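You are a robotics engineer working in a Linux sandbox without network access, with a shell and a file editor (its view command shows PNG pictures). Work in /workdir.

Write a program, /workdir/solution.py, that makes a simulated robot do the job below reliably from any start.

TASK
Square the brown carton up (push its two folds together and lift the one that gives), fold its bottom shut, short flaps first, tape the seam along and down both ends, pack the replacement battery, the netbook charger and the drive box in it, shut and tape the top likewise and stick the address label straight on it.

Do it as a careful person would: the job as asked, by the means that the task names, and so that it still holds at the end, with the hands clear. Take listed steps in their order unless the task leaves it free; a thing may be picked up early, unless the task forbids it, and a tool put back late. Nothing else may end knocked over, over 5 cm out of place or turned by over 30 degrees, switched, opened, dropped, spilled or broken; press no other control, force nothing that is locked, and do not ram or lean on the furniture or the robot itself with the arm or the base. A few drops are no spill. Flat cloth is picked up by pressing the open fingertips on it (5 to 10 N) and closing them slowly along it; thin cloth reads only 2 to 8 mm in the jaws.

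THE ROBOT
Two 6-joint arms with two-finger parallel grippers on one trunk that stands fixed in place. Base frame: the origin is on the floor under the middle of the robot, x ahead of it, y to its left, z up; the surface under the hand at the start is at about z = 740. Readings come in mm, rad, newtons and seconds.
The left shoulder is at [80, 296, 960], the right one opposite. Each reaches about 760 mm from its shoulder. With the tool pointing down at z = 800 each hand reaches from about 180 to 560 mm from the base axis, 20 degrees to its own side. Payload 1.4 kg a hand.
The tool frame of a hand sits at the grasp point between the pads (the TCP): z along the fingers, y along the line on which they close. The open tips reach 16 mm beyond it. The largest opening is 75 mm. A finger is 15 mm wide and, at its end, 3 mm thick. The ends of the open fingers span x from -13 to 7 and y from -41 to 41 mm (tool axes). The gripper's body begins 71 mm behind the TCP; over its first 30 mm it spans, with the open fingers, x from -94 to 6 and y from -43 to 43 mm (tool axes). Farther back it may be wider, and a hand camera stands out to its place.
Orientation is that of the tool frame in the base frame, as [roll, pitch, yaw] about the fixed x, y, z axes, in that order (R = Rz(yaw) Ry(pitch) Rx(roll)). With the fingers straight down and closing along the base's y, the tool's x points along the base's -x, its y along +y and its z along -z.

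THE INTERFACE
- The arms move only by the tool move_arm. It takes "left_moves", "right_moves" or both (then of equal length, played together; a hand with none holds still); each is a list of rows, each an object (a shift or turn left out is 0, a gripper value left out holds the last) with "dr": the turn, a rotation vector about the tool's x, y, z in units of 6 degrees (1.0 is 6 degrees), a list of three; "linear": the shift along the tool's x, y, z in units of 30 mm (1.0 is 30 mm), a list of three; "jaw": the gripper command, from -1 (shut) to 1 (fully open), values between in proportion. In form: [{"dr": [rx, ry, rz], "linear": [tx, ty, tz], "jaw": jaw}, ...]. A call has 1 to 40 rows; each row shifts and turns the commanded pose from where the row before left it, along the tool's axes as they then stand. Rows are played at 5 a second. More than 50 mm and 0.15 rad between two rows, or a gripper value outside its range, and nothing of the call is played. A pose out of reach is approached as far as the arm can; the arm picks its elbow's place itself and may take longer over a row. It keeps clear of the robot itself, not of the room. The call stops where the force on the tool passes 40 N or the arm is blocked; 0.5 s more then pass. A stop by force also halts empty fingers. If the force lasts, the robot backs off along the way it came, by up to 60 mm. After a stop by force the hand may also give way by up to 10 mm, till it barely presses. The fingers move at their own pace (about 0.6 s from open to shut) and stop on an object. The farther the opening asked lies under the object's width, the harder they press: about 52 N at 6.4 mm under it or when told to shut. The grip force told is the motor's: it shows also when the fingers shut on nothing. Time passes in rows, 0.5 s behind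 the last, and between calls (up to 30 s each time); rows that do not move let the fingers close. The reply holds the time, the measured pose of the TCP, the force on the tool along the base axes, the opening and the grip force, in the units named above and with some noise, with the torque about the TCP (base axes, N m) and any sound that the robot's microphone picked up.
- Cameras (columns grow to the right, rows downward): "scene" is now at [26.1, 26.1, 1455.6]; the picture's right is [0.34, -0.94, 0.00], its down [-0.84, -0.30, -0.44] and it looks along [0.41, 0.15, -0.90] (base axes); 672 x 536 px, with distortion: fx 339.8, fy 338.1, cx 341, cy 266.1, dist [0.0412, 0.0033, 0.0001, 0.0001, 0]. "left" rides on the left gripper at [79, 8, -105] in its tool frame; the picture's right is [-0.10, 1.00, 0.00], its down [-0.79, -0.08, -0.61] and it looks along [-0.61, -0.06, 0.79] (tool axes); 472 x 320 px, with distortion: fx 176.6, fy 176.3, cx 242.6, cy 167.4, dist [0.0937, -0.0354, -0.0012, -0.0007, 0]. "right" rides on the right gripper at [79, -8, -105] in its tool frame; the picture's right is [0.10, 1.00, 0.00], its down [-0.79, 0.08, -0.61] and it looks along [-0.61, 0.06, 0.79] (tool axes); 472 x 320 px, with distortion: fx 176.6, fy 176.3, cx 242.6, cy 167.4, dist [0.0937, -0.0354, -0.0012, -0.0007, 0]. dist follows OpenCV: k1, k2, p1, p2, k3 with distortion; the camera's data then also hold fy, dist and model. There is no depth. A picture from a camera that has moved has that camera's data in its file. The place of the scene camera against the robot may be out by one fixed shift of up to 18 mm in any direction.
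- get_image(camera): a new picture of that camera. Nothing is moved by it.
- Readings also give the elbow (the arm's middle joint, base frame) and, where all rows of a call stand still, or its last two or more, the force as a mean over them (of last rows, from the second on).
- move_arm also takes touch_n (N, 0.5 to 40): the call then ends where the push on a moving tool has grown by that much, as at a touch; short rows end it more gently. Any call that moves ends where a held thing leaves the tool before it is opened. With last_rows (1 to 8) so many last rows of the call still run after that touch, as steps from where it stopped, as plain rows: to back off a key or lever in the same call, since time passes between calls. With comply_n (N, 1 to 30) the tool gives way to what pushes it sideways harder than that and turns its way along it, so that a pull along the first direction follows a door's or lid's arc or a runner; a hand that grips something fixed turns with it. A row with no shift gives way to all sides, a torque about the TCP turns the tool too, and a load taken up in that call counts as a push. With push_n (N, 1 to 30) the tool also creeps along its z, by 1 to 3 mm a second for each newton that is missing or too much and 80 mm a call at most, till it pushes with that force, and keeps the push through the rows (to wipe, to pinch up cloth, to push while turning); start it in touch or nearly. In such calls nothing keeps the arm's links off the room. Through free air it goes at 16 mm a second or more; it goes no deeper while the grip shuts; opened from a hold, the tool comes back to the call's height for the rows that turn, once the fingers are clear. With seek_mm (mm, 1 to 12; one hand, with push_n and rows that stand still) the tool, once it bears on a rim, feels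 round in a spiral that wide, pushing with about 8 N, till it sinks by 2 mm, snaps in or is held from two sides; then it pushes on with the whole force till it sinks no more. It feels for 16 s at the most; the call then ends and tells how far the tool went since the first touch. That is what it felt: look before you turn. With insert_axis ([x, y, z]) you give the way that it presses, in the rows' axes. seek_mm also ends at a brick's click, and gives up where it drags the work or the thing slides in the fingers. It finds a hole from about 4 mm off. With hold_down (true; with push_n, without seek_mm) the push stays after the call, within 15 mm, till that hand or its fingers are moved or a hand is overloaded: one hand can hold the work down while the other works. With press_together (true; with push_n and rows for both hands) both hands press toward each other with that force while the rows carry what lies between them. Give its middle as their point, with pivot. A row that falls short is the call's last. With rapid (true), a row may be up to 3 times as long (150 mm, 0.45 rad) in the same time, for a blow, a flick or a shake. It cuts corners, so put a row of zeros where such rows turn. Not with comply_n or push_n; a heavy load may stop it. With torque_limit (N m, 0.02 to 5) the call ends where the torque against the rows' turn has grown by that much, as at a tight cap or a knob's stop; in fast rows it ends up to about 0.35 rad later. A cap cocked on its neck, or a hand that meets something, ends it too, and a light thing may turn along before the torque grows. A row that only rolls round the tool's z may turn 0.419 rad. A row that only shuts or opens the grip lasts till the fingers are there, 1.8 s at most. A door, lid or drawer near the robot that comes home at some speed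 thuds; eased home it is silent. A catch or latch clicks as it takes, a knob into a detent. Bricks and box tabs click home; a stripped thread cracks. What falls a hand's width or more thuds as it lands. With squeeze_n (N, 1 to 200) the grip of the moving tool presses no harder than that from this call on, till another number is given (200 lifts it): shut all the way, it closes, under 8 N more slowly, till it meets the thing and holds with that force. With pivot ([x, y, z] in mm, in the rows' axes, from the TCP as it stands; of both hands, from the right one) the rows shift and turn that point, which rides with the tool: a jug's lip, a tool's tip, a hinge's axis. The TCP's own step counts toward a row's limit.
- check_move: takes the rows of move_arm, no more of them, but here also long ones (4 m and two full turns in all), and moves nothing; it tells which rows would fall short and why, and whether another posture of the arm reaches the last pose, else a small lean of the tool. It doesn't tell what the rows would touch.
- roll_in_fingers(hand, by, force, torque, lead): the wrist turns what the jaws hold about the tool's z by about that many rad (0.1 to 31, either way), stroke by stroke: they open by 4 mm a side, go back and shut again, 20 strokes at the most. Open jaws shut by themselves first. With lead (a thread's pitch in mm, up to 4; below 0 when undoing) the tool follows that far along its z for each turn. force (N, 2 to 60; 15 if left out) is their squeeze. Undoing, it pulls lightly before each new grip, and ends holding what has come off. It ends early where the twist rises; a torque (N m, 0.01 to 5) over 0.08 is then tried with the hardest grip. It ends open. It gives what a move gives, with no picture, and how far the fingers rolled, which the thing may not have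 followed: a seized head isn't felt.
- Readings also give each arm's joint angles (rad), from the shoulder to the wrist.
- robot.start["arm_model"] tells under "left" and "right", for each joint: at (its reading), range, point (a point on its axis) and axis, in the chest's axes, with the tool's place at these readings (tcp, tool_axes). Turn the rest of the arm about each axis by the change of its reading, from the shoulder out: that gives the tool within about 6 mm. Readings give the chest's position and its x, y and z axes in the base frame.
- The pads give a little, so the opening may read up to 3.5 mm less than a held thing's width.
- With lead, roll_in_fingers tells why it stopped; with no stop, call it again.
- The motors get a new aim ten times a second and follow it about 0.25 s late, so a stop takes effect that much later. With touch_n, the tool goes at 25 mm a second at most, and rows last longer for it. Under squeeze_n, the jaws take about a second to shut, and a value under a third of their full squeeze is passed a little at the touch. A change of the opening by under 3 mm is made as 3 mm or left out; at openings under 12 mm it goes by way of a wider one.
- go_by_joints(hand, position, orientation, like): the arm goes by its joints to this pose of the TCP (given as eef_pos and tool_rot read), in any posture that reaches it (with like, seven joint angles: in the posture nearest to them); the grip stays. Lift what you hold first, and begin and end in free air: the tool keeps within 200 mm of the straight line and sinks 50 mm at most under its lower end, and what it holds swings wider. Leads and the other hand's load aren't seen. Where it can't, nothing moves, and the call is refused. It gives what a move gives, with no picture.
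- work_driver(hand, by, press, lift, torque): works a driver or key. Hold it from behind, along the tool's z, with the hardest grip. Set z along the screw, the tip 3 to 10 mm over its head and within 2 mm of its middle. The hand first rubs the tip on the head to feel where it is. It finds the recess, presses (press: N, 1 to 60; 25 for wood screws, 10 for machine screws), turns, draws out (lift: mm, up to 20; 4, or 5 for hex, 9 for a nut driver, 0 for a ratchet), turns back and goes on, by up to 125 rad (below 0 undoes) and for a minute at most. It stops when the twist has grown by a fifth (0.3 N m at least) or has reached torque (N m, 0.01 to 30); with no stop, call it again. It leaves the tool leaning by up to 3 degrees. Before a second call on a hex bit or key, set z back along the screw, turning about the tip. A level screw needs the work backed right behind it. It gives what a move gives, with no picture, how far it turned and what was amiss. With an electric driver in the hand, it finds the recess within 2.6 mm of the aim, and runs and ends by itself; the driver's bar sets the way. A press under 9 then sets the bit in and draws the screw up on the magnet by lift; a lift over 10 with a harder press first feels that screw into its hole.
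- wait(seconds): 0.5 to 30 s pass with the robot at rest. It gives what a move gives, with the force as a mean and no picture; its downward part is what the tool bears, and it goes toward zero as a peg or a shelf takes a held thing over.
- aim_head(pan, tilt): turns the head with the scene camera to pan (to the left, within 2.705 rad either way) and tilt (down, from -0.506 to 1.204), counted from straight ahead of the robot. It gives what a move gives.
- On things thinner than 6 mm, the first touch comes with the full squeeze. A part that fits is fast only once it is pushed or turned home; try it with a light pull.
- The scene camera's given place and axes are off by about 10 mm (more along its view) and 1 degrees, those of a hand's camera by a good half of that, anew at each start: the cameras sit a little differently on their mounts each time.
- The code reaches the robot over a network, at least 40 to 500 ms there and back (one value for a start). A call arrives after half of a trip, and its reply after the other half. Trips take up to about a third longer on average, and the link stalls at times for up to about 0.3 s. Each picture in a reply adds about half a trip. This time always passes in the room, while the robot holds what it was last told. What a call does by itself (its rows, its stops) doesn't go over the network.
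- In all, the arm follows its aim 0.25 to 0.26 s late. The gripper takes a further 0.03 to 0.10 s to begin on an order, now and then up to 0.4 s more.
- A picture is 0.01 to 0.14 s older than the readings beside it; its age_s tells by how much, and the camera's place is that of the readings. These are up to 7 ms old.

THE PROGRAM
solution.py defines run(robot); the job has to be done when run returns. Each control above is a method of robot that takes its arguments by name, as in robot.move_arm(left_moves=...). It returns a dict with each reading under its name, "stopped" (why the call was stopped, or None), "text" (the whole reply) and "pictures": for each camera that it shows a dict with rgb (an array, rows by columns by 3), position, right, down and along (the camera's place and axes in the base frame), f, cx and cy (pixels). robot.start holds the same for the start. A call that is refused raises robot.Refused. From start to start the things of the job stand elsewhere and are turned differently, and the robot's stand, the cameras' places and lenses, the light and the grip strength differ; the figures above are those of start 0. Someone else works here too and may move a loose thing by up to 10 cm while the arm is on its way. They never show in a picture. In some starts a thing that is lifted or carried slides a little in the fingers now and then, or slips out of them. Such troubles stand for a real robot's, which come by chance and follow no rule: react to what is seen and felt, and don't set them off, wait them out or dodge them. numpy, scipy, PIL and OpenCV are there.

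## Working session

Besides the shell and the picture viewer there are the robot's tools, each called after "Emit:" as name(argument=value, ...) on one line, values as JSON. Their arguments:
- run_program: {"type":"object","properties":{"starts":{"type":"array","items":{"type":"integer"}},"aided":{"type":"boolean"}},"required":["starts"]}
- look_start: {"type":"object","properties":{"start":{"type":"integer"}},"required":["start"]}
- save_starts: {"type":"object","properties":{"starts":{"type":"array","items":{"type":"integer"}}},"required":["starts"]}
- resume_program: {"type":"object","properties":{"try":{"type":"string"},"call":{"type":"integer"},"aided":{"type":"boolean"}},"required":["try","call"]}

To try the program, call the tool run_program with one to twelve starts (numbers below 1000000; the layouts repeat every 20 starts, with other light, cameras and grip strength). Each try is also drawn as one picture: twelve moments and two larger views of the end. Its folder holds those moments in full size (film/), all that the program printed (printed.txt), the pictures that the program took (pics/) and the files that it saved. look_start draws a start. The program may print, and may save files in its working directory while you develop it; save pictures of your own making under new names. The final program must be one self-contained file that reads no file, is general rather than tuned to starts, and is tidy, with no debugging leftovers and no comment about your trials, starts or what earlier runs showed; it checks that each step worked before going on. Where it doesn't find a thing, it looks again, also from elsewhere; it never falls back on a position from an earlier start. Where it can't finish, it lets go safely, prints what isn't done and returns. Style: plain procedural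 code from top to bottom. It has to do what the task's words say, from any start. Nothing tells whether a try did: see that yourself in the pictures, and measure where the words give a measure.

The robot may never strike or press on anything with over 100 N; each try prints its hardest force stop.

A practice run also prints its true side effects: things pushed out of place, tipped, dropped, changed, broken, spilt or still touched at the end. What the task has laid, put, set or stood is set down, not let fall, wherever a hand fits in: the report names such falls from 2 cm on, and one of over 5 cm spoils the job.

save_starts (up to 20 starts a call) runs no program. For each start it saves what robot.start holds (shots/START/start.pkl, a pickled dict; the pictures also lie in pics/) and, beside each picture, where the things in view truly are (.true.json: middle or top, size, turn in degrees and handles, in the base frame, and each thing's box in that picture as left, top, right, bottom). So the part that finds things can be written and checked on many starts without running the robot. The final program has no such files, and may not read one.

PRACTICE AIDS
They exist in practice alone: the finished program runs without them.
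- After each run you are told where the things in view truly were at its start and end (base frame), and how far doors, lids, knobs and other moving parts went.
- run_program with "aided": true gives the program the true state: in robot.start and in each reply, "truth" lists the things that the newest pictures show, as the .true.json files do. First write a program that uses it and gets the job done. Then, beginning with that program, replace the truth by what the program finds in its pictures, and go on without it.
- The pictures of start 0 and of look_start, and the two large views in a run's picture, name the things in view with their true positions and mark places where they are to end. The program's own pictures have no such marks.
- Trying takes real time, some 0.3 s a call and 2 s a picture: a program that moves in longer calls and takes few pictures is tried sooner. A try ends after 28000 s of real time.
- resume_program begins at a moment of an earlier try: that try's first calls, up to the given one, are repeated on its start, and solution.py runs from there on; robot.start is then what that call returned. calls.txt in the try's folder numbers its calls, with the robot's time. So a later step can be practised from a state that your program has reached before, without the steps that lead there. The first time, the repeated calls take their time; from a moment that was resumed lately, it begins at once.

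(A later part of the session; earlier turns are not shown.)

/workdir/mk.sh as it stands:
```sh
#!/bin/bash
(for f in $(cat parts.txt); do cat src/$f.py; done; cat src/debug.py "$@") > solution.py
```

```bash
cd /workdir; ls; wc -l src/*.py
```

```text
alldry.sh
cal0.py
cal1.py
cal2.py
dev.py
dry.py
ed.py
exp
last.sh
lay.py
layouts.py
leads.txt
log.txt
mk.sh
montage.py
off.py
parts.txt
pics
rect.py
runs
scan1.py
scan10.py
scan11.py
scan2.py
scan3.py
scan4.py
scan5.py
scan6.py
scan7.py
scan8.py
scan9.py
shots
show.sh
solution.py
src
src_old
src_old2
start0
t1.py
t10.py
t11.py
t12.py
t13.py
t14.py
t15.py
t16.py
t17.py
t18.py
t19.py
t2.py
t20.py
t21.py
t22.py
t23.py
t24.py
t25.py
t26.py
t27.py
t28.py
t29.py
t3.py
t4.py
t40.py
t41.py
t42.py
t43.py
t44.py
t45.py
t46.py
t47.py
t5.py
t6.py
t7.py
t8.py
t9.py
tmp
vo.py
    10 src/cam0.py
    84 src/debug.py
    89 src/edge0.py
   239 src/fold.py
   303 src/handle.py
   119 src/kin.py
   158 src/label.py
   115 src/main.py
   243 src/motion.py
    81 src/motion0.py
   139 src/pack.py
   169 src/room.py
   237 src/square.py
   144 src/survey.py
   181 src/tape.py
   110 src/things.py
    96 src/tip.py
   222 src/vision.py
  2739 total
```

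```bash
cd /workdir; cat src/main.py; cat src/debug.py; cat exp/whole.py; cat last.sh
```

```text
# ---------------------------------------------------------------- the job

def plan_places():
    """Choose the places for the work as if the items were not there; they are moved out of the way."""
    real = dict(things)
    for name in ITEMS:
        del things[name]
    bot.work, bot.grip = work_place()
    squaring, gun = squaring_place(), new_thing("gun", *ready_place())
    tipping, packing = tipping_place(bot.work), packing_place()
    bot.packing_grips = packing_grips(packing)
    bot.needed = [placed_balls(squaring, squaring_space()), placed_balls(tipping, tipping_space()), balls_of(parts_of(gun)),
                  swept(squaring, facing(squaring, bot.work), (120, 125, 30)), swept(bot.work, facing(bot.work, tipping), (130, 90, 30)),
                  swept(on_its_side(tipping), facing(tipping, packing), (120, 125, 30)), swept(packing, facing(packing, bot.work), (113, 73, 30))]
    things.update(real)


def make_room():
    """Move the items that lie where the carton will be needed, while all are still easy to get at."""
    for name in sorted(ITEMS, key=lambda name: -things[name].state[1]):
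        if min(item_gap(name, things[name].state[None], zone)[0] for zone in bot.needed) < 10:
            move_item(name, bot.needed[0])


def square_up():
    for force in (21, 25, 28):
        if things["carton"].model is not MODELS["carton"]:
            return
        place = squaring_place()
        clear(placed_balls(place, squaring_space()))
        if apart(place, things["carton"].state) > 0:
            slide("carton", place, [vec(x, y, 9) for x in (0, 70, 140) for y in (-25, 25)], 75)
        opened = open_carton(force)
        locate("carton")
        if opened:
            return
    raise Trouble("the carton does not open")


def stand_on_end():
    carton = things["carton"]
    if carton.model is lying and not stand_up(bot.work if carton.state[3] > 120 else packing_place()):
        raise Trouble("the jaws missed the carton's flap")
    locate("carton")


def shut_short_flaps():
    if not fold_short_flaps():
        raise Trouble("a short flap did not go down")


def shut_long_flaps():
    if not fold_long_flaps():
        raise Trouble("a long flap did not go down")


def ready_the_gun():
    bot.home = turn_gun(ready_place())


def put_the_gun_back():
    turn_gun(bot.home)


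STEPS = (("plan the work", plan_places), ("make room", make_room), ("square the carton up", square_up), ("stand it bottom up", stand_on_end),
         ("fold the bottom's short flaps", shut_short_flaps), ("fold the bottom's long flaps", shut_long_flaps),
         ("lay the tape gun ready", ready_the_gun), ("tape the bottom", tape), ("tip the carton over", tip_over),
         ("stand it upright", stand_on_end), ("pack it", pack), ("fold the top's short flaps", shut_short_flaps),
         ("fold the top's long flaps", shut_long_flaps), ("tape the top", tape), ("put the tape gun back", put_the_gun_back),
         ("stick the label on", label))


def let_go():
    """Bring both hands clear, after putting what they hold back where it came from."""
    for arm in bot.arms.values():
        arm.point = TIP
        if not arm.held and arm.jaw < 5 and 0.5 < arm.width < 9:
            set_jaw(arm, 20)
        here = pose_of(arm)
        if gaps(body(arm, arm.q)).min() < 20:
            let_off(arm, Z * 35 - here[1][:, 2] * 25)
        arm.holds = arm.holds if arm.held else ()
    for arm in sorted(bot.arms.values(), key=lambda arm: bool(arm.held)):
        if arm.held:
            put_down(arm, arm.held.state)
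        park(arm)


def attempt(step):
    """Do a step, from a fresh look at the table, and try it again if it goes wrong. Tells whether it is done."""
    for _ in range(3):
        try:
            look_round()
            step()
            return True
        except (Trouble, bot.robot.Refused) as trouble:
            print("Trouble:", trouble)
        with suppress(Trouble, bot.robot.Refused):
            let_go()
    return False


def run(robot):
    connect(robot)
    try:
        survey()
    except (Trouble, robot.Refused) as trouble:
        print("Nothing is done:", trouble)
        return
    for k, (_, step) in enumerate(STEPS):
        if not attempt(step):
            print("Not done:", "; ".join(name for name, _ in STEPS[k:]))
            return
    print("The carton is packed, taped and labelled.")

import pickle,os,copy,time
np.set_printoptions(precision=1,suppress=True,linewidth=170)
DBG=SimpleNamespace(T={},n=0,aid=False)
NAMES={'battery':'replacement battery','charger':'netbook charger','drive box':'drive box','feeder':'label feeder','gun':'red tape gun','leaflet':'carton leaflet','carton':'brown carton'}
_call=call
_print=print
LOG=open('log.txt','a',buffering=1)
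def print(*a):
    _print(*a,file=LOG)
    if str(a[0]).startswith(('Trouble','Not','The carton')) or getattr(DBG,'loud',0): _print(DBG.n,*a)
def steps_from(k,last=99):
    for i,(name,step) in list(enumerate(STEPS))[k:last+1]:
        print('=====',i,name,'t',bot.reply.get('clock'))
        if not attempt(step): return print('Not done',i,name)
        cshow('done',DBG.aid); checkpoint(str(i+1))
    print('The carton is done')
def whole(robot):
    connect(robot); DBG.aid='truth' in robot.start
    for t in robot.start.get('truth') or []: DBG.T[t['name']]=t
    survey(); errs(); print(bot.table,{n:t.state.round() for n,t in things.items()}); checkpoint('survey'); steps_from(0)
def call(name,**args):
    r=_call(name,**args); DBG.n+=1
    for t in r.get('truth') or []: DBG.T[t['name']]=t
    for k in r:
        if k not in bot.robot.start and 'allow a turn' not in k and 'mean' not in k and 'hardest' not in k and k not in('taken','stops so far') and 'stopped in' not in k: print(f'  [{DBG.n}] {k}: {str(r[k])[:160]}')
    if r.get('stopped'): print(f'  [{DBG.n}] STOP',r['stopped'][:200])
    return r
def world(): return dict(arms={h:dict(vars(a)) for h,a in bot.arms.items()},T=DBG.T,n=DBG.n,bot={k:v for k,v in vars(bot).items() if k not in('robot','reply','arms')},
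    things={n:{**vars(t),'model':t.model.__name__ if callable(t.model) else None if t.model is MODELS.get(n) else t.model} for n,t in things.items()})
def set_world(d):
    for h,a in bot.arms.items(): vars(a).update(d['arms'][h])
    vars(bot).update(d['bot']); DBG.T=d['T']; DBG.n=d['n']; things.clear()
    for n,t in d['things'].items(): things[n]=SimpleNamespace(**{**t,'model':globals()[t['model']] if isinstance(t['model'],str) else t['model'] or MODELS.get(n)})
def keep(r,cam,tag):
    p=r['pictures'][cam]; cv2.imwrite(tag+'.png',p['rgb'][:,:,::-1]); pickle.dump(dict(p=p,truth=r.get('truth'),**world()),open(tag+'.pkl','wb'))
def snap(cam,tag): keep(call('get_image',camera=cam),cam,tag)
_view_from=view_from
def view_from(reply,camera):
    if bot.robot and 'stopped' in reply: keep(reply,camera,'v%03d_%s'%(DBG.n,camera))
    return _view_from(reply,camera)
def checkpoint(name,**extra):
    pickle.dump(dict(extra=extra,**world()),open(f'ck_{name}.pkl','wb')); print(f'== checkpoint {name} call {DBG.n}')
def restore(robot,path):
    L,R=connect(robot); d=pickle.load(open('/workdir/runs/'+path+'.pkl','rb')); set_world(d); take_readings(robot.start)
    return L,R,d['extra']
def angles(): return ' '.join('%s:%d'%(''.join(w[0] for w in n.split()[2:]),t['now']) for n,t in sorted(DBG.T.items()) if 'now' in t and abs(t['now'])>2.5 and not n.endswith(('back wall','right wall')) and not ('bottom' in n and t['now']>88))
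def cpose():
    T=DBG.T; f=np.array(T['brown carton']['centre']); b=T['brown carton back wall']; n=-unit(b['axis']); v=f-np.array(b['centre']); v=unit(v-n*(v@n))
    return (f+np.array(b['centre']))/2, np.column_stack([np.cross(v,n),v,n])
def cshow(tag='',fresh=False):
    if fresh: call('get_image',camera='scene')
    if 'brown carton' not in DBG.T: return print(f'#{DBG.n} {tag}')
    c,C=cpose(); t=DBG.T['brown carton']; print(f'#{DBG.n} {tag} c',c.round(),t['yaw'],'n',(C[:,2]*100).round().astype(int),angles())
def tshow(name,tag=''):
    t=DBG.T.get(NAMES[name],{}); print(f'#{DBG.n} {tag} {name} true',t.get('centre'),t.get('yaw'),t.get('tilt'),'mine',things[name].state if name in things else None)
def brief(arm,tag=''):
    p,R=pose_of(arm)
    print(f'   {tag} {arm.side[0]} p',p,'err',p-arm.goal[0],np.degrees(rotvec(R@arm.goal[1].T)),'felt',felt(arm),'F',arm.force.round(),'w',arm.width)
def errs():
    print('  ',*['%s%s'%(n[:3],vec(*(t.state[:2]-DBG.T[NAMES[n]]['centre'][:2]),(t.state[2]-DBG.T[NAMES[n]]['yaw']+90)%180-90).round()) for n,t in things.items() if NAMES.get(n) in DBG.T])
def flapshow(arm):
    call('get_image',camera=arm.side); p,R=pose_of(arm); T=DBG.T
    k='brown carton back bottom flap' if things['carton'].state[3]>120 else min(('brown carton back top flap','brown carton front top flap'),key=lambda n:size(T[n]['centre']-p))
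    print('   jaw',arm.jaw,arm.width,'flap in tool',((T[k]['centre']-p)@R).round(),'err',(p-arm.goal[0]).round(),angles())
def heldshow():
    if not DBG.aid: return
    m=DBG.held.model(DBG.held.state[3:]); A=m[0][1]; o=m[0][0]+Z*TABLE-A@vec(35.4,9,29.4); t=DBG.T.get('red tape gun',{}); print('      centre',o+A@vec(0,0,29),'true',t.get('centre'),'z',A[:,2]*100,'roller',o+A@ROLLER,{k:v for k,v in t.items() if k not in('name','box','centre','size')})
def nearest(arm,name='carton'):
    b=body(arm,arm.q,arm.width,()); g=np.array([box_gap(b,p) for p in parts_of(things[name])]); print('     near',*['b%d/p%d:%d'%(k%g.shape[1],k//g.shape[1],g.flat[k]) for k in np.argsort(g,None)[:4]])
def lshow():
    if 'address label' in DBG.T: print('     label',{k:v for k,v in DBG.T['address label'].items() if k not in('name','box')})
def watch(arm,target,tag,far=230,way=None):
    R=tools((0,20,40,60,75),30,30); mp,ma=MOUNT[arm.side]; ray=R@(ma@unit(vec(0,-.3,1))); p=target-ray*far-R@mp
    e=np.minimum(ease_of(arm,(p,R)),25)+(0 if way is None else 20*ray@unit(way)); k=e.argmax(); travel(arm,(p[k],R[k])); call('wait',seconds=.5); snap(arm.side,tag)
def laidshow(arm,name):
    snap(arm.side,'laid_'+name[:3])
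    if DBG.aid: cshow('out'); t=DBG.T[NAMES[name]]; o,F=frame_of(things['carton'].state); print('   true in carton',(t['centre']-o)@F,t['yaw']-things['carton'].state[2],t.get('tilt'))
LEADS=open('leads.txt','a',buffering=1)
def leadlog(arms,reply):
    for arm in arms:
        aim=arm.aim
        p,R=forward(arm.side,arm.q)[:2]; dr=np.degrees(size(rotvec(R.T@aim[1]))); dp=aim[0]-p
        if size(dp)>60 or reply['stopped']: _print(DBG.n,arm.side[0],'dr %.1f dp %.0f'%(dr,size(dp)),dp.round(),np.degrees(inverse(arm.side,*aim)[0]-arm.q),'F',arm.force.round(),'STOP' if reply['stopped'] else '',file=LEADS)
def run(robot): whole(robot)
#!/bin/bash
ls -d runs/* | tail -1
```

```bash
cd /workdir; ./mk.sh exp/whole.py; wc solution.py
```

```text
  2560  16405 126678 solution.py
```

Emit:
run_program(starts=[22,29,31,32,37,21], aided=true)

```text
start 22: the program ran to its end; ended at 2198 s after 1021 calls; force stops 0; side effects: none; picture: runs/081_start22/film.png
truly, at the start (base frame, mm): brown carton middle [312.0, -74.0, 742.0], turned -90.0 degrees; replacement battery middle [327.0, 268.0, 749.0], turned -34.0 degrees; brown carton inside top [272.0, -74.0, 813.0], turned -90.0 degrees; netbook charger middle [259.0, 147.0, 754.0], turned 160.0 degrees; drive box middle [487.0, 159.0, 751.0], turned 113.0 degrees; address label middle [514.0, -215.0, 815.0], turned -71.0 degrees; brown carton back wall middle [313.0, -213.0, 751.0], turned to 178.0 degrees (shut 90.0, open 0.0); brown carton back bottom flap middle [231.0, -214.0, 751.0], turned to 0.0 degrees (shut 90.0, open 0.0); brown carton back top flap middle [394.0, -213.0, 751.0], turned to 0.0 degrees (shut 90.0, open 0.0); brown carton left wall middle [311.0, -33.0, 748.0], turned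 to 2.0 degrees (shut 90.0, open 0.0); brown carton front bottom flap middle [230.0, -74.0, 742.0], turned to 0.0 degrees (shut 90.0, open 0.0); brown carton left bottom flap middle [234.0, -34.0, 748.0], turned to 0.0 degrees (shut 90.0, open 0.0); brown carton left top flap middle [389.0, -33.0, 748.0], turned to 0.0 degrees (shut 90.0, open 0.0); brown carton front top flap middle [393.0, -73.0, 742.0], turned to 0.0 degrees (shut 90.0, open 0.0); label feeder middle [539.0, -207.0, 777.0], turned -71.0 degrees; red tape gun middle [432.0, -443.0, 769.0], turned -7.0 degrees
truly, at the end (base frame, mm): brown carton middle [410.0, -13.0, 787.0], turned 160.0 degrees; address label middle [434.0, 37.0, 835.0], turned -110.0 degrees; folded blue t-shirt middle [313.0, -730.0, 771.0], turned -89.0 degrees; folded grey t-shirt middle [305.0, -738.0, 750.0], turned -91.0 degrees; red tape gun middle [442.0, -442.0, 769.0], turned -7.0 degrees
truly, parts that move: brown carton back wall turns from 90 (shut) to 0 (open) degrees: 178 at the start, 45 to 178 on the way, 92 at the end; brown carton back bottom flap turns from 90 (shut) to 0 (open) degrees: 0 at the start, -12.4 to 90.4 on the way, 90 at the end; brown carton back top flap turns from 90 (shut) to 0 (open) degrees: 0 at the start, -7.4 to 90.4 on the way, 90.2 at the end; brown carton left wall turns from 90 (shut) to 0 (open) degrees: 2 at the start, 2 to 135 on the way, 88 at the end; brown carton front bottom flap turns from 90 (shut) to 0 (open) degrees: 0 at the start, -1.2 to 90.3 on the way, 90 at the end; brown carton left bottom flap turns from 90 (shut) to 0 (open) degrees: 0 at the start, 0 to 150.2 on the way, 89.7 at the end; brown carton left top flap turns from 90 (shut) to 0 (open) degrees: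 0 at the start, -5.3 to 146.8 on the way, 90 at the end; brown carton front top flap turns from 90 (shut) to 0 (open) degrees: 0 at the start, -1.1 to 90.3 on the way, 90.3 at the end
774 Trouble: a long flap did not go down
1021 The carton is done

start 29: the program ran to its end; ended at 1554 s after 727 calls; force stops 0; side effects: none; picture: runs/081_start29/film.png
truly, at the start (base frame, mm): brown carton middle [289.0, -14.0, 742.0], turned -73.0 degrees; replacement battery middle [461.0, 287.0, 749.0], turned 60.0 degrees; brown carton inside top [251.0, -25.0, 813.0], turned -73.0 degrees; netbook charger middle [324.0, 166.0, 754.0], turned -153.0 degrees; drive box middle [512.0, -49.0, 751.0], turned 77.0 degrees; address label middle [616.0, -285.0, 815.0], turned -80.0 degrees; brown carton back wall middle [331.0, -147.0, 751.0], turned to 178.0 degrees (shut 90.0, open 0.0); brown carton back bottom flap middle [253.0, -171.0, 751.0], turned to 0.0 degrees (shut 90.0, open 0.0); brown carton back top flap middle [408.0, -123.0, 751.0], turned to 0.0 degrees (shut 90.0, open 0.0); brown carton front bottom flap middle [211.0, -38.0, 742.0], turned to 0.0 degrees (shut 90.0, open 0.0); brown carton left wall middle [277.0, 25.0, 748.0], turned to 2.0 degrees (shut 90.0, open 0.0); brown carton front top flap middle [366.0, 11.0, 742.0], turned to 0.0 degrees (shut 90.0, open 0.0); brown carton left bottom flap middle [203.0, 2.0, 748.0], turned to 0.0 degrees (shut 90.0, open 0.0); brown carton left top flap middle [351.0, 48.0, 748.0], turned to 0.0 degrees (shut 90.0, open 0.0); label feeder middle [641.0, -280.0, 777.0], turned -80.0 degrees; red tape gun middle [494.0, -459.0, 769.0], turned 4.0 degrees
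truly, at the end (base frame, mm): brown carton middle [418.0, -127.0, 856.0], turned 11.0 degrees; replacement battery middle [566.0, 219.0, 749.0], turned -75.0 degrees; brown carton inside top [404.0, -57.0, 896.0], turned 11.0 degrees; netbook charger middle [344.0, 291.0, 754.0], turned -176.0 degrees; address label middle [616.0, -285.0, 815.0], turned -80.0 degrees; folded blue t-shirt middle [363.0, -780.0, 771.0], turned -89.0 degrees; folded grey t-shirt middle [355.0, -788.0, 750.0], turned -91.0 degrees
truly, parts that move: brown carton back wall turns from 90 (shut) to 0 (open) degrees: 178 at the start, 45 to 178 on the way, 92.8 at the end; brown carton back bottom flap turns from 90 (shut) to 0 (open) degrees: 0 at the start, -13.4 to 90.3 on the way, 53.2 at the end; brown carton back top flap turns from 90 (shut) to 0 (open) degrees: 0 at the start, -1.4 to 2.9 on the way, -1.4 at the end; brown carton front bottom flap turns from 90 (shut) to 0 (open) degrees: 0 at the start, -1 to 90.3 on the way, 52.3 at the end; brown carton left wall turns from 90 (shut) to 0 (open) degrees: 2 at the start, 2 to 135 on the way, 87.2 at the end; brown carton front top flap turns from 90 (shut) to 0 (open) degrees: 0 at the start, -1.9 to 1.5 on the way, 1.5 at the end; brown carton left bottom flap turns from 90 (shut) to 0 (open) degrees: 0 at the start, 0 to 149.9 on the way, 89 at the end; brown carton left top flap turns from 90 (shut) to 0 (open) degrees: 0 at the start, 0 to 3.5 on the way, 1.2 at the end
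660 Trouble: the tape gun ran off its way
689 Trouble: the right arm finds no free way
714 Trouble: the right arm finds no free way
727 Not done 7 tape the bottom

start 31: the program ran to its end; ended at 2252 s after 1123 calls; force stops 0; side effects: none; picture: runs/081_start31/film.png
truly, at the start (base frame, mm): brown carton middle [479.0, -156.0, 742.0], turned -94.0 degrees; replacement battery middle [404.0, 262.0, 749.0], turned -84.0 degrees; brown carton inside top [440.0, -153.0, 813.0], turned -94.0 degrees; netbook charger middle [456.0, 55.0, 754.0], turned -30.0 degrees; drive box middle [546.0, 187.0, 751.0], turned 164.0 degrees; address label middle [663.0, -297.0, 815.0], turned -96.0 degrees; brown carton front bottom flap middle [398.0, -150.0, 742.0], turned to 0.0 degrees (shut 90.0, open 0.0); brown carton left bottom flap middle [404.0, -111.0, 748.0], turned to 0.0 degrees (shut 90.0, open 0.0); brown carton back bottom flap middle [389.0, -290.0, 751.0], turned to 0.0 degrees (shut 90.0, open 0.0); brown carton left wall middle [482.0, -116.0, 748.0], turned to 2.0 degrees (shut 90.0, open 0.0); brown carton back wall middle [470.0, -295.0, 751.0], turned to 178.0 degrees (shut 90.0, open 0.0); brown carton front top flap middle [560.0, -161.0, 742.0], turned to 0.0 degrees (shut 90.0, open 0.0); brown carton left top flap middle [559.0, -120.0, 748.0], turned to 0.0 degrees (shut 90.0, open 0.0); brown carton back top flap middle [551.0, -300.0, 751.0], turned to 0.0 degrees (shut 90.0, open 0.0); label feeder middle [689.0, -300.0, 777.0], turned -96.0 degrees; red tape gun middle [517.0, -503.0, 769.0], turned 7.0 degrees
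truly, at the end (base frame, mm): brown carton middle [475.0, 58.0, 787.0], turned -105.0 degrees; replacement battery middle [380.0, -208.0, 749.0], turned -62.0 degrees; netbook charger middle [312.0, -316.0, 754.0], turned -77.0 degrees; drive box middle [582.0, 217.0, 751.0], turned 141.0 degrees; address label middle [663.0, -297.0, 815.0], turned -96.0 degrees
truly, parts that move: brown carton front bottom flap turns from 90 (shut) to 0 (open) degrees: 0 at the start, -1.3 to 90.4 on the way, 90.1 at the end; brown carton left bottom flap turns from 90 (shut) to 0 (open) degrees: 0 at the start, 0 to 150.6 on the way, 89.9 at the end; brown carton back bottom flap turns from 90 (shut) to 0 (open) degrees: 0 at the start, -11 to 90.3 on the way, 90.2 at the end; brown carton left wall turns from 90 (shut) to 0 (open) degrees: 2 at the start, 2 to 135 on the way, 87.2 at the end; brown carton back wall turns from 90 (shut) to 0 (open) degrees: 178 at the start, 45 to 178 on the way, 92.8 at the end; brown carton front top flap turns from 90 (shut) to 0 (open) degrees: 0 at the start, -9.9 to 2.6 on the way, -4.2 at the end; brown carton left top flap turns from 90 (shut) to 0 (open) degrees: 0 at the start, 0 to 2.3 on the way, 1.2 at the end; brown carton back top flap turns from 90 (shut) to 0 (open) degrees: 0 at the start, -1.6 to 4 on the way, -1.2 at the end
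268 Trouble: the carton does not open
913 Trouble: the battery could not be packed
1010 Trouble: the battery could not be packed
1122 Trouble: the battery could not be packed
1123 Not done 10 pack it

start 32: the program ran to its end; ended at 1713 s after 968 calls; force stops 0; side effects: none; picture: runs/081_start32/film.png
truly, at the start (base frame, mm): brown carton middle [286.0, 37.0, 742.0], turned -103.0 degrees; replacement battery middle [292.0, 344.0, 749.0], turned 177.0 degrees; brown carton inside top [248.0, 46.0, 813.0], turned -103.0 degrees; netbook charger middle [341.0, 240.0, 754.0], turned -108.0 degrees; drive box middle [503.0, 83.0, 751.0], turned 93.0 degrees; address label middle [524.0, -120.0, 815.0], turned -107.0 degrees; brown carton back top flap middle [335.0, -117.0, 751.0], turned to 0.0 degrees (shut 90.0, open 0.0); brown carton back wall middle [256.0, -99.0, 751.0], turned to 178.0 degrees (shut 90.0, open 0.0); brown carton front top flap middle [366.0, 20.0, 742.0], turned to 0.0 degrees (shut 90.0, open 0.0); brown carton left top flap middle [371.0, 60.0, 748.0], turned to 0.0 degrees (shut 90.0, open 0.0); brown carton back bottom flap middle [176.0, -81.0, 751.0], turned to 0.0 degrees (shut 90.0, open 0.0); brown carton left wall middle [295.0, 77.0, 748.0], turned to 2.0 degrees (shut 90.0, open 0.0); brown carton left bottom flap middle [220.0, 94.0, 748.0], turned to 0.0 degrees (shut 90.0, open 0.0); brown carton front bottom flap middle [207.0, 55.0, 742.0], turned to 0.0 degrees (shut 90.0, open 0.0); label feeder middle [549.0, -128.0, 777.0], turned -107.0 degrees; red tape gun middle [363.0, -343.0, 769.0], turned -2.0 degrees
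truly, at the end (base frame, mm): brown carton middle [322.0, -4.0, 742.0], turned -106.0 degrees; replacement battery middle [284.0, 370.0, 749.0], turned -116.0 degrees; brown carton inside top [284.0, 7.0, 813.0], turned -106.0 degrees; netbook charger middle [411.0, 419.0, 754.0], turned -108.0 degrees; drive box middle [505.0, 294.0, 751.0], turned 93.0 degrees; address label middle [524.0, -120.0, 815.0], turned -107.0 degrees; folded blue t-shirt middle [313.0, -630.0, 771.0], turned -89.0 degrees; folded grey t-shirt middle [305.0, -638.0, 750.0], turned -91.0 degrees
truly, parts that move: brown carton back top flap turns from 90 (shut) to 0 (open) degrees: 0 at the start, 0 to 0 on the way, 0 at the end; brown carton back wall turns from 90 (shut) to 0 (open) degrees: 178 at the start, 158.2 to 178 on the way, 177.8 at the end; brown carton front top flap turns from 90 (shut) to 0 (open) degrees: 0 at the start, 0 to 0.2 on the way, 0.2 at the end; brown carton left top flap turns from 90 (shut) to 0 (open) degrees: 0 at the start, 0 to 0 on the way, 0 at the end; brown carton back bottom flap turns from 90 (shut) to 0 (open) degrees: 0 at the start, 0 to 2.5 on the way, 0.3 at the end; brown carton left wall turns from 90 (shut) to 0 (open) degrees: 2 at the start, 2 to 21.8 on the way, 2.2 at the end; brown carton left bottom flap turns from 90 (shut) to 0 (open) degrees: 0 at the start, -1 to 0.4 on the way, 0.4 at the end; brown carton front bottom flap turns from 90 (shut) to 0 (open) degrees: 0 at the start, 0 to 0.7 on the way, 0 at the end
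421 Trouble: the carton does not open
698 Trouble: the carton does not open
968 Trouble: the carton does not open
968 Not done 2 square the carton up

start 37: the program ran to its end; ended at 2328 s after 1078 calls; force stops 0; side effects: none; picture: runs/081_start37/film.png
truly, at the start (base frame, mm): brown carton middle [370.0, -80.0, 742.0], turned -90.0 degrees; replacement battery middle [327.0, 221.0, 749.0], turned 169.0 degrees; brown carton inside top [330.0, -80.0, 813.0], turned -90.0 degrees; netbook charger middle [532.0, -115.0, 754.0], turned 102.0 degrees; drive box middle [537.0, 171.0, 751.0], turned 152.0 degrees; address label middle [600.0, -240.0, 815.0], turned -90.0 degrees; brown carton left bottom flap middle [293.0, -40.0, 748.0], turned to 0.0 degrees (shut 90.0, open 0.0); brown carton left wall middle [370.0, -40.0, 748.0], turned to 2.0 degrees (shut 90.0, open 0.0); brown carton back bottom flap middle [289.0, -220.0, 751.0], turned to 0.0 degrees (shut 90.0, open 0.0); brown carton front bottom flap middle [289.0, -80.0, 742.0], turned to 0.0 degrees (shut 90.0, open 0.0); brown carton back wall middle [370.0, -220.0, 751.0], turned to 178.0 degrees (shut 90.0, open 0.0); brown carton left top flap middle [447.0, -40.0, 748.0], turned to 0.0 degrees (shut 90.0, open 0.0); brown carton back top flap middle [451.0, -220.0, 751.0], turned to 0.0 degrees (shut 90.0, open 0.0); brown carton front top flap middle [451.0, -80.0, 742.0], turned to 0.0 degrees (shut 90.0, open 0.0); label feeder middle [626.0, -240.0, 777.0], turned -90.0 degrees; red tape gun middle [414.0, -456.0, 769.0], turned 10.0 degrees
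truly, at the end (base frame, mm): brown carton middle [468.0, 11.0, 787.0], turned -27.0 degrees; address label middle [433.0, -75.0, 835.0], turned -117.0 degrees; folded blue t-shirt middle [363.0, -780.0, 771.0], turned -89.0 degrees; red tape gun middle [419.0, -455.0, 769.0], turned 10.0 degrees
truly, parts that move: brown carton left bottom flap turns from 90 (shut) to 0 (open) degrees: 0 at the start, 0 to 150.9 on the way, 89.7 at the end; brown carton left wall turns from 90 (shut) to 0 (open) degrees: 2 at the start, 2 to 135 on the way, 88 at the end; brown carton back bottom flap turns from 90 (shut) to 0 (open) degrees: 0 at the start, -10.6 to 90.4 on the way, 90 at the end; brown carton front bottom flap turns from 90 (shut) to 0 (open) degrees: 0 at the start, -0.7 to 90.3 on the way, 90 at the end; brown carton back wall turns from 90 (shut) to 0 (open) degrees: 178 at the start, 45 to 178 on the way, 92 at the end; brown carton left top flap turns from 90 (shut) to 0 (open) degrees: 0 at the start, -0.7 to 138.3 on the way, 89.9 at the end; brown carton back top flap turns from 90 (shut) to 0 (open) degrees: 0 at the start, -1.2 to 90.3 on the way, 90.2 at the end; brown carton front top flap turns from 90 (shut) to 0 (open) degrees: 0 at the start, -9.7 to 90.4 on the way, 90.2 at the end
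644 Trouble: the left arm finds no free way
1078 The carton is done

start 21: the program ran to its end; ended at 574 s after 201 calls; force stops 0; side effects: none; picture: runs/081_start21/film.png
truly, at the start (base frame, mm): brown carton middle [499.0, 41.0, 742.0], turned -82.0 degrees; replacement battery middle [592.0, 375.0, 749.0], turned 123.0 degrees; brown carton inside top [459.0, 36.0, 813.0], turned -82.0 degrees; netbook charger middle [398.0, 332.0, 754.0], turned -49.0 degrees; drive box middle [472.0, 218.0, 751.0], turned -6.0 degrees; address label middle [715.0, -131.0, 815.0], turned -69.0 degrees; brown carton left bottom flap middle [417.0, 71.0, 748.0], turned to 0.0 degrees (shut 90.0, open 0.0); brown carton left wall middle [493.0, 81.0, 748.0], turned to 2.0 degrees (shut 90.0, open 0.0); brown carton front bottom flap middle [418.0, 31.0, 742.0], turned to 0.0 degrees (shut 90.0, open 0.0); brown carton left top flap middle [570.0, 91.0, 748.0], turned to 0.0 degrees (shut 90.0, open 0.0); brown carton front top flap middle [579.0, 52.0, 742.0], turned to 0.0 degrees (shut 90.0, open 0.0); folded blue t-shirt middle [463.0, -630.0, 771.0], turned -89.0 degrees; folded grey t-shirt middle [455.0, -638.0, 750.0], turned -91.0 degrees; red tape gun middle [572.0, -328.0, 769.0], turned -7.0 degrees; brown carton right bottom flap middle [446.0, -147.0, 744.0], turned to -0.0 degrees (shut 90.0, open 0.0); brown carton back bottom flap middle [437.0, -108.0, 751.0], turned to 0.0 degrees (shut 90.0, open 0.0)
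truly, at the end (base frame, mm): brown carton middle [499.0, 41.0, 742.0], turned -82.0 degrees; replacement battery middle [592.0, 375.0, 749.0], turned 123.0 degrees; brown carton inside top [459.0, 36.0, 813.0], turned -82.0 degrees; netbook charger middle [398.0, 332.0, 754.0], turned -49.0 degrees; drive box middle [432.0, 443.0, 751.0], turned -7.0 degrees; address label middle [715.0, -131.0, 815.0], turned -69.0 degrees; folded blue t-shirt middle [463.0, -630.0, 771.0], turned -89.0 degrees; folded grey t-shirt middle [455.0, -638.0, 750.0], turned -91.0 degrees
truly, parts that move: brown carton left bottom flap turns from 90 (shut) to 0 (open) degrees: 0 at the start, 0 to 0 on the way, 0 at the end; brown carton left wall turns from 90 (shut) to 0 (open) degrees: 2 at the start, 2 to 2 on the way, 2 at the end; brown carton front bottom flap turns from 90 (shut) to 0 (open) degrees: 0 at the start, 0 to 0 on the way, 0 at the end; brown carton left top flap turns from 90 (shut) to 0 (open) degrees: 0 at the start, 0 to 0 on the way, 0 at the end; brown carton front top flap turns from 90 (shut) to 0 (open) degrees: 0 at the start, 0 to 0 on the way, 0 at the end; brown carton right bottom flap turns from 90 (shut) to 0 (open) degrees: -0 at the start, -0 to -0 on the way, -0 at the end; brown carton back bottom flap turns from 90 (shut) to 0 (open) degrees: 0 at the start, 0 to 0 on the way, 0 at the end; brown carton back wall turns from 90 (shut) to 0 (open) degrees: 178 at the start, 178 to 178 on the way, 178 at the end
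127 Trouble: the left arm was stopped on its way: row 1 (row 1: the arm would meet the robot's body; short by 9.0 mm and 0.017 rad)
163 Trouble: the left arm was stopped on its way: row 1 (row 1: the arm would meet the robot's body; short by 10.0 mm and 0.035 rad)
197 Trouble: the left arm was stopped on its way: row 1 (row 1: the arm would meet the robot's body; short by 16.0 mm and 0.052 rad)
201 Not done 2 square the carton up
```

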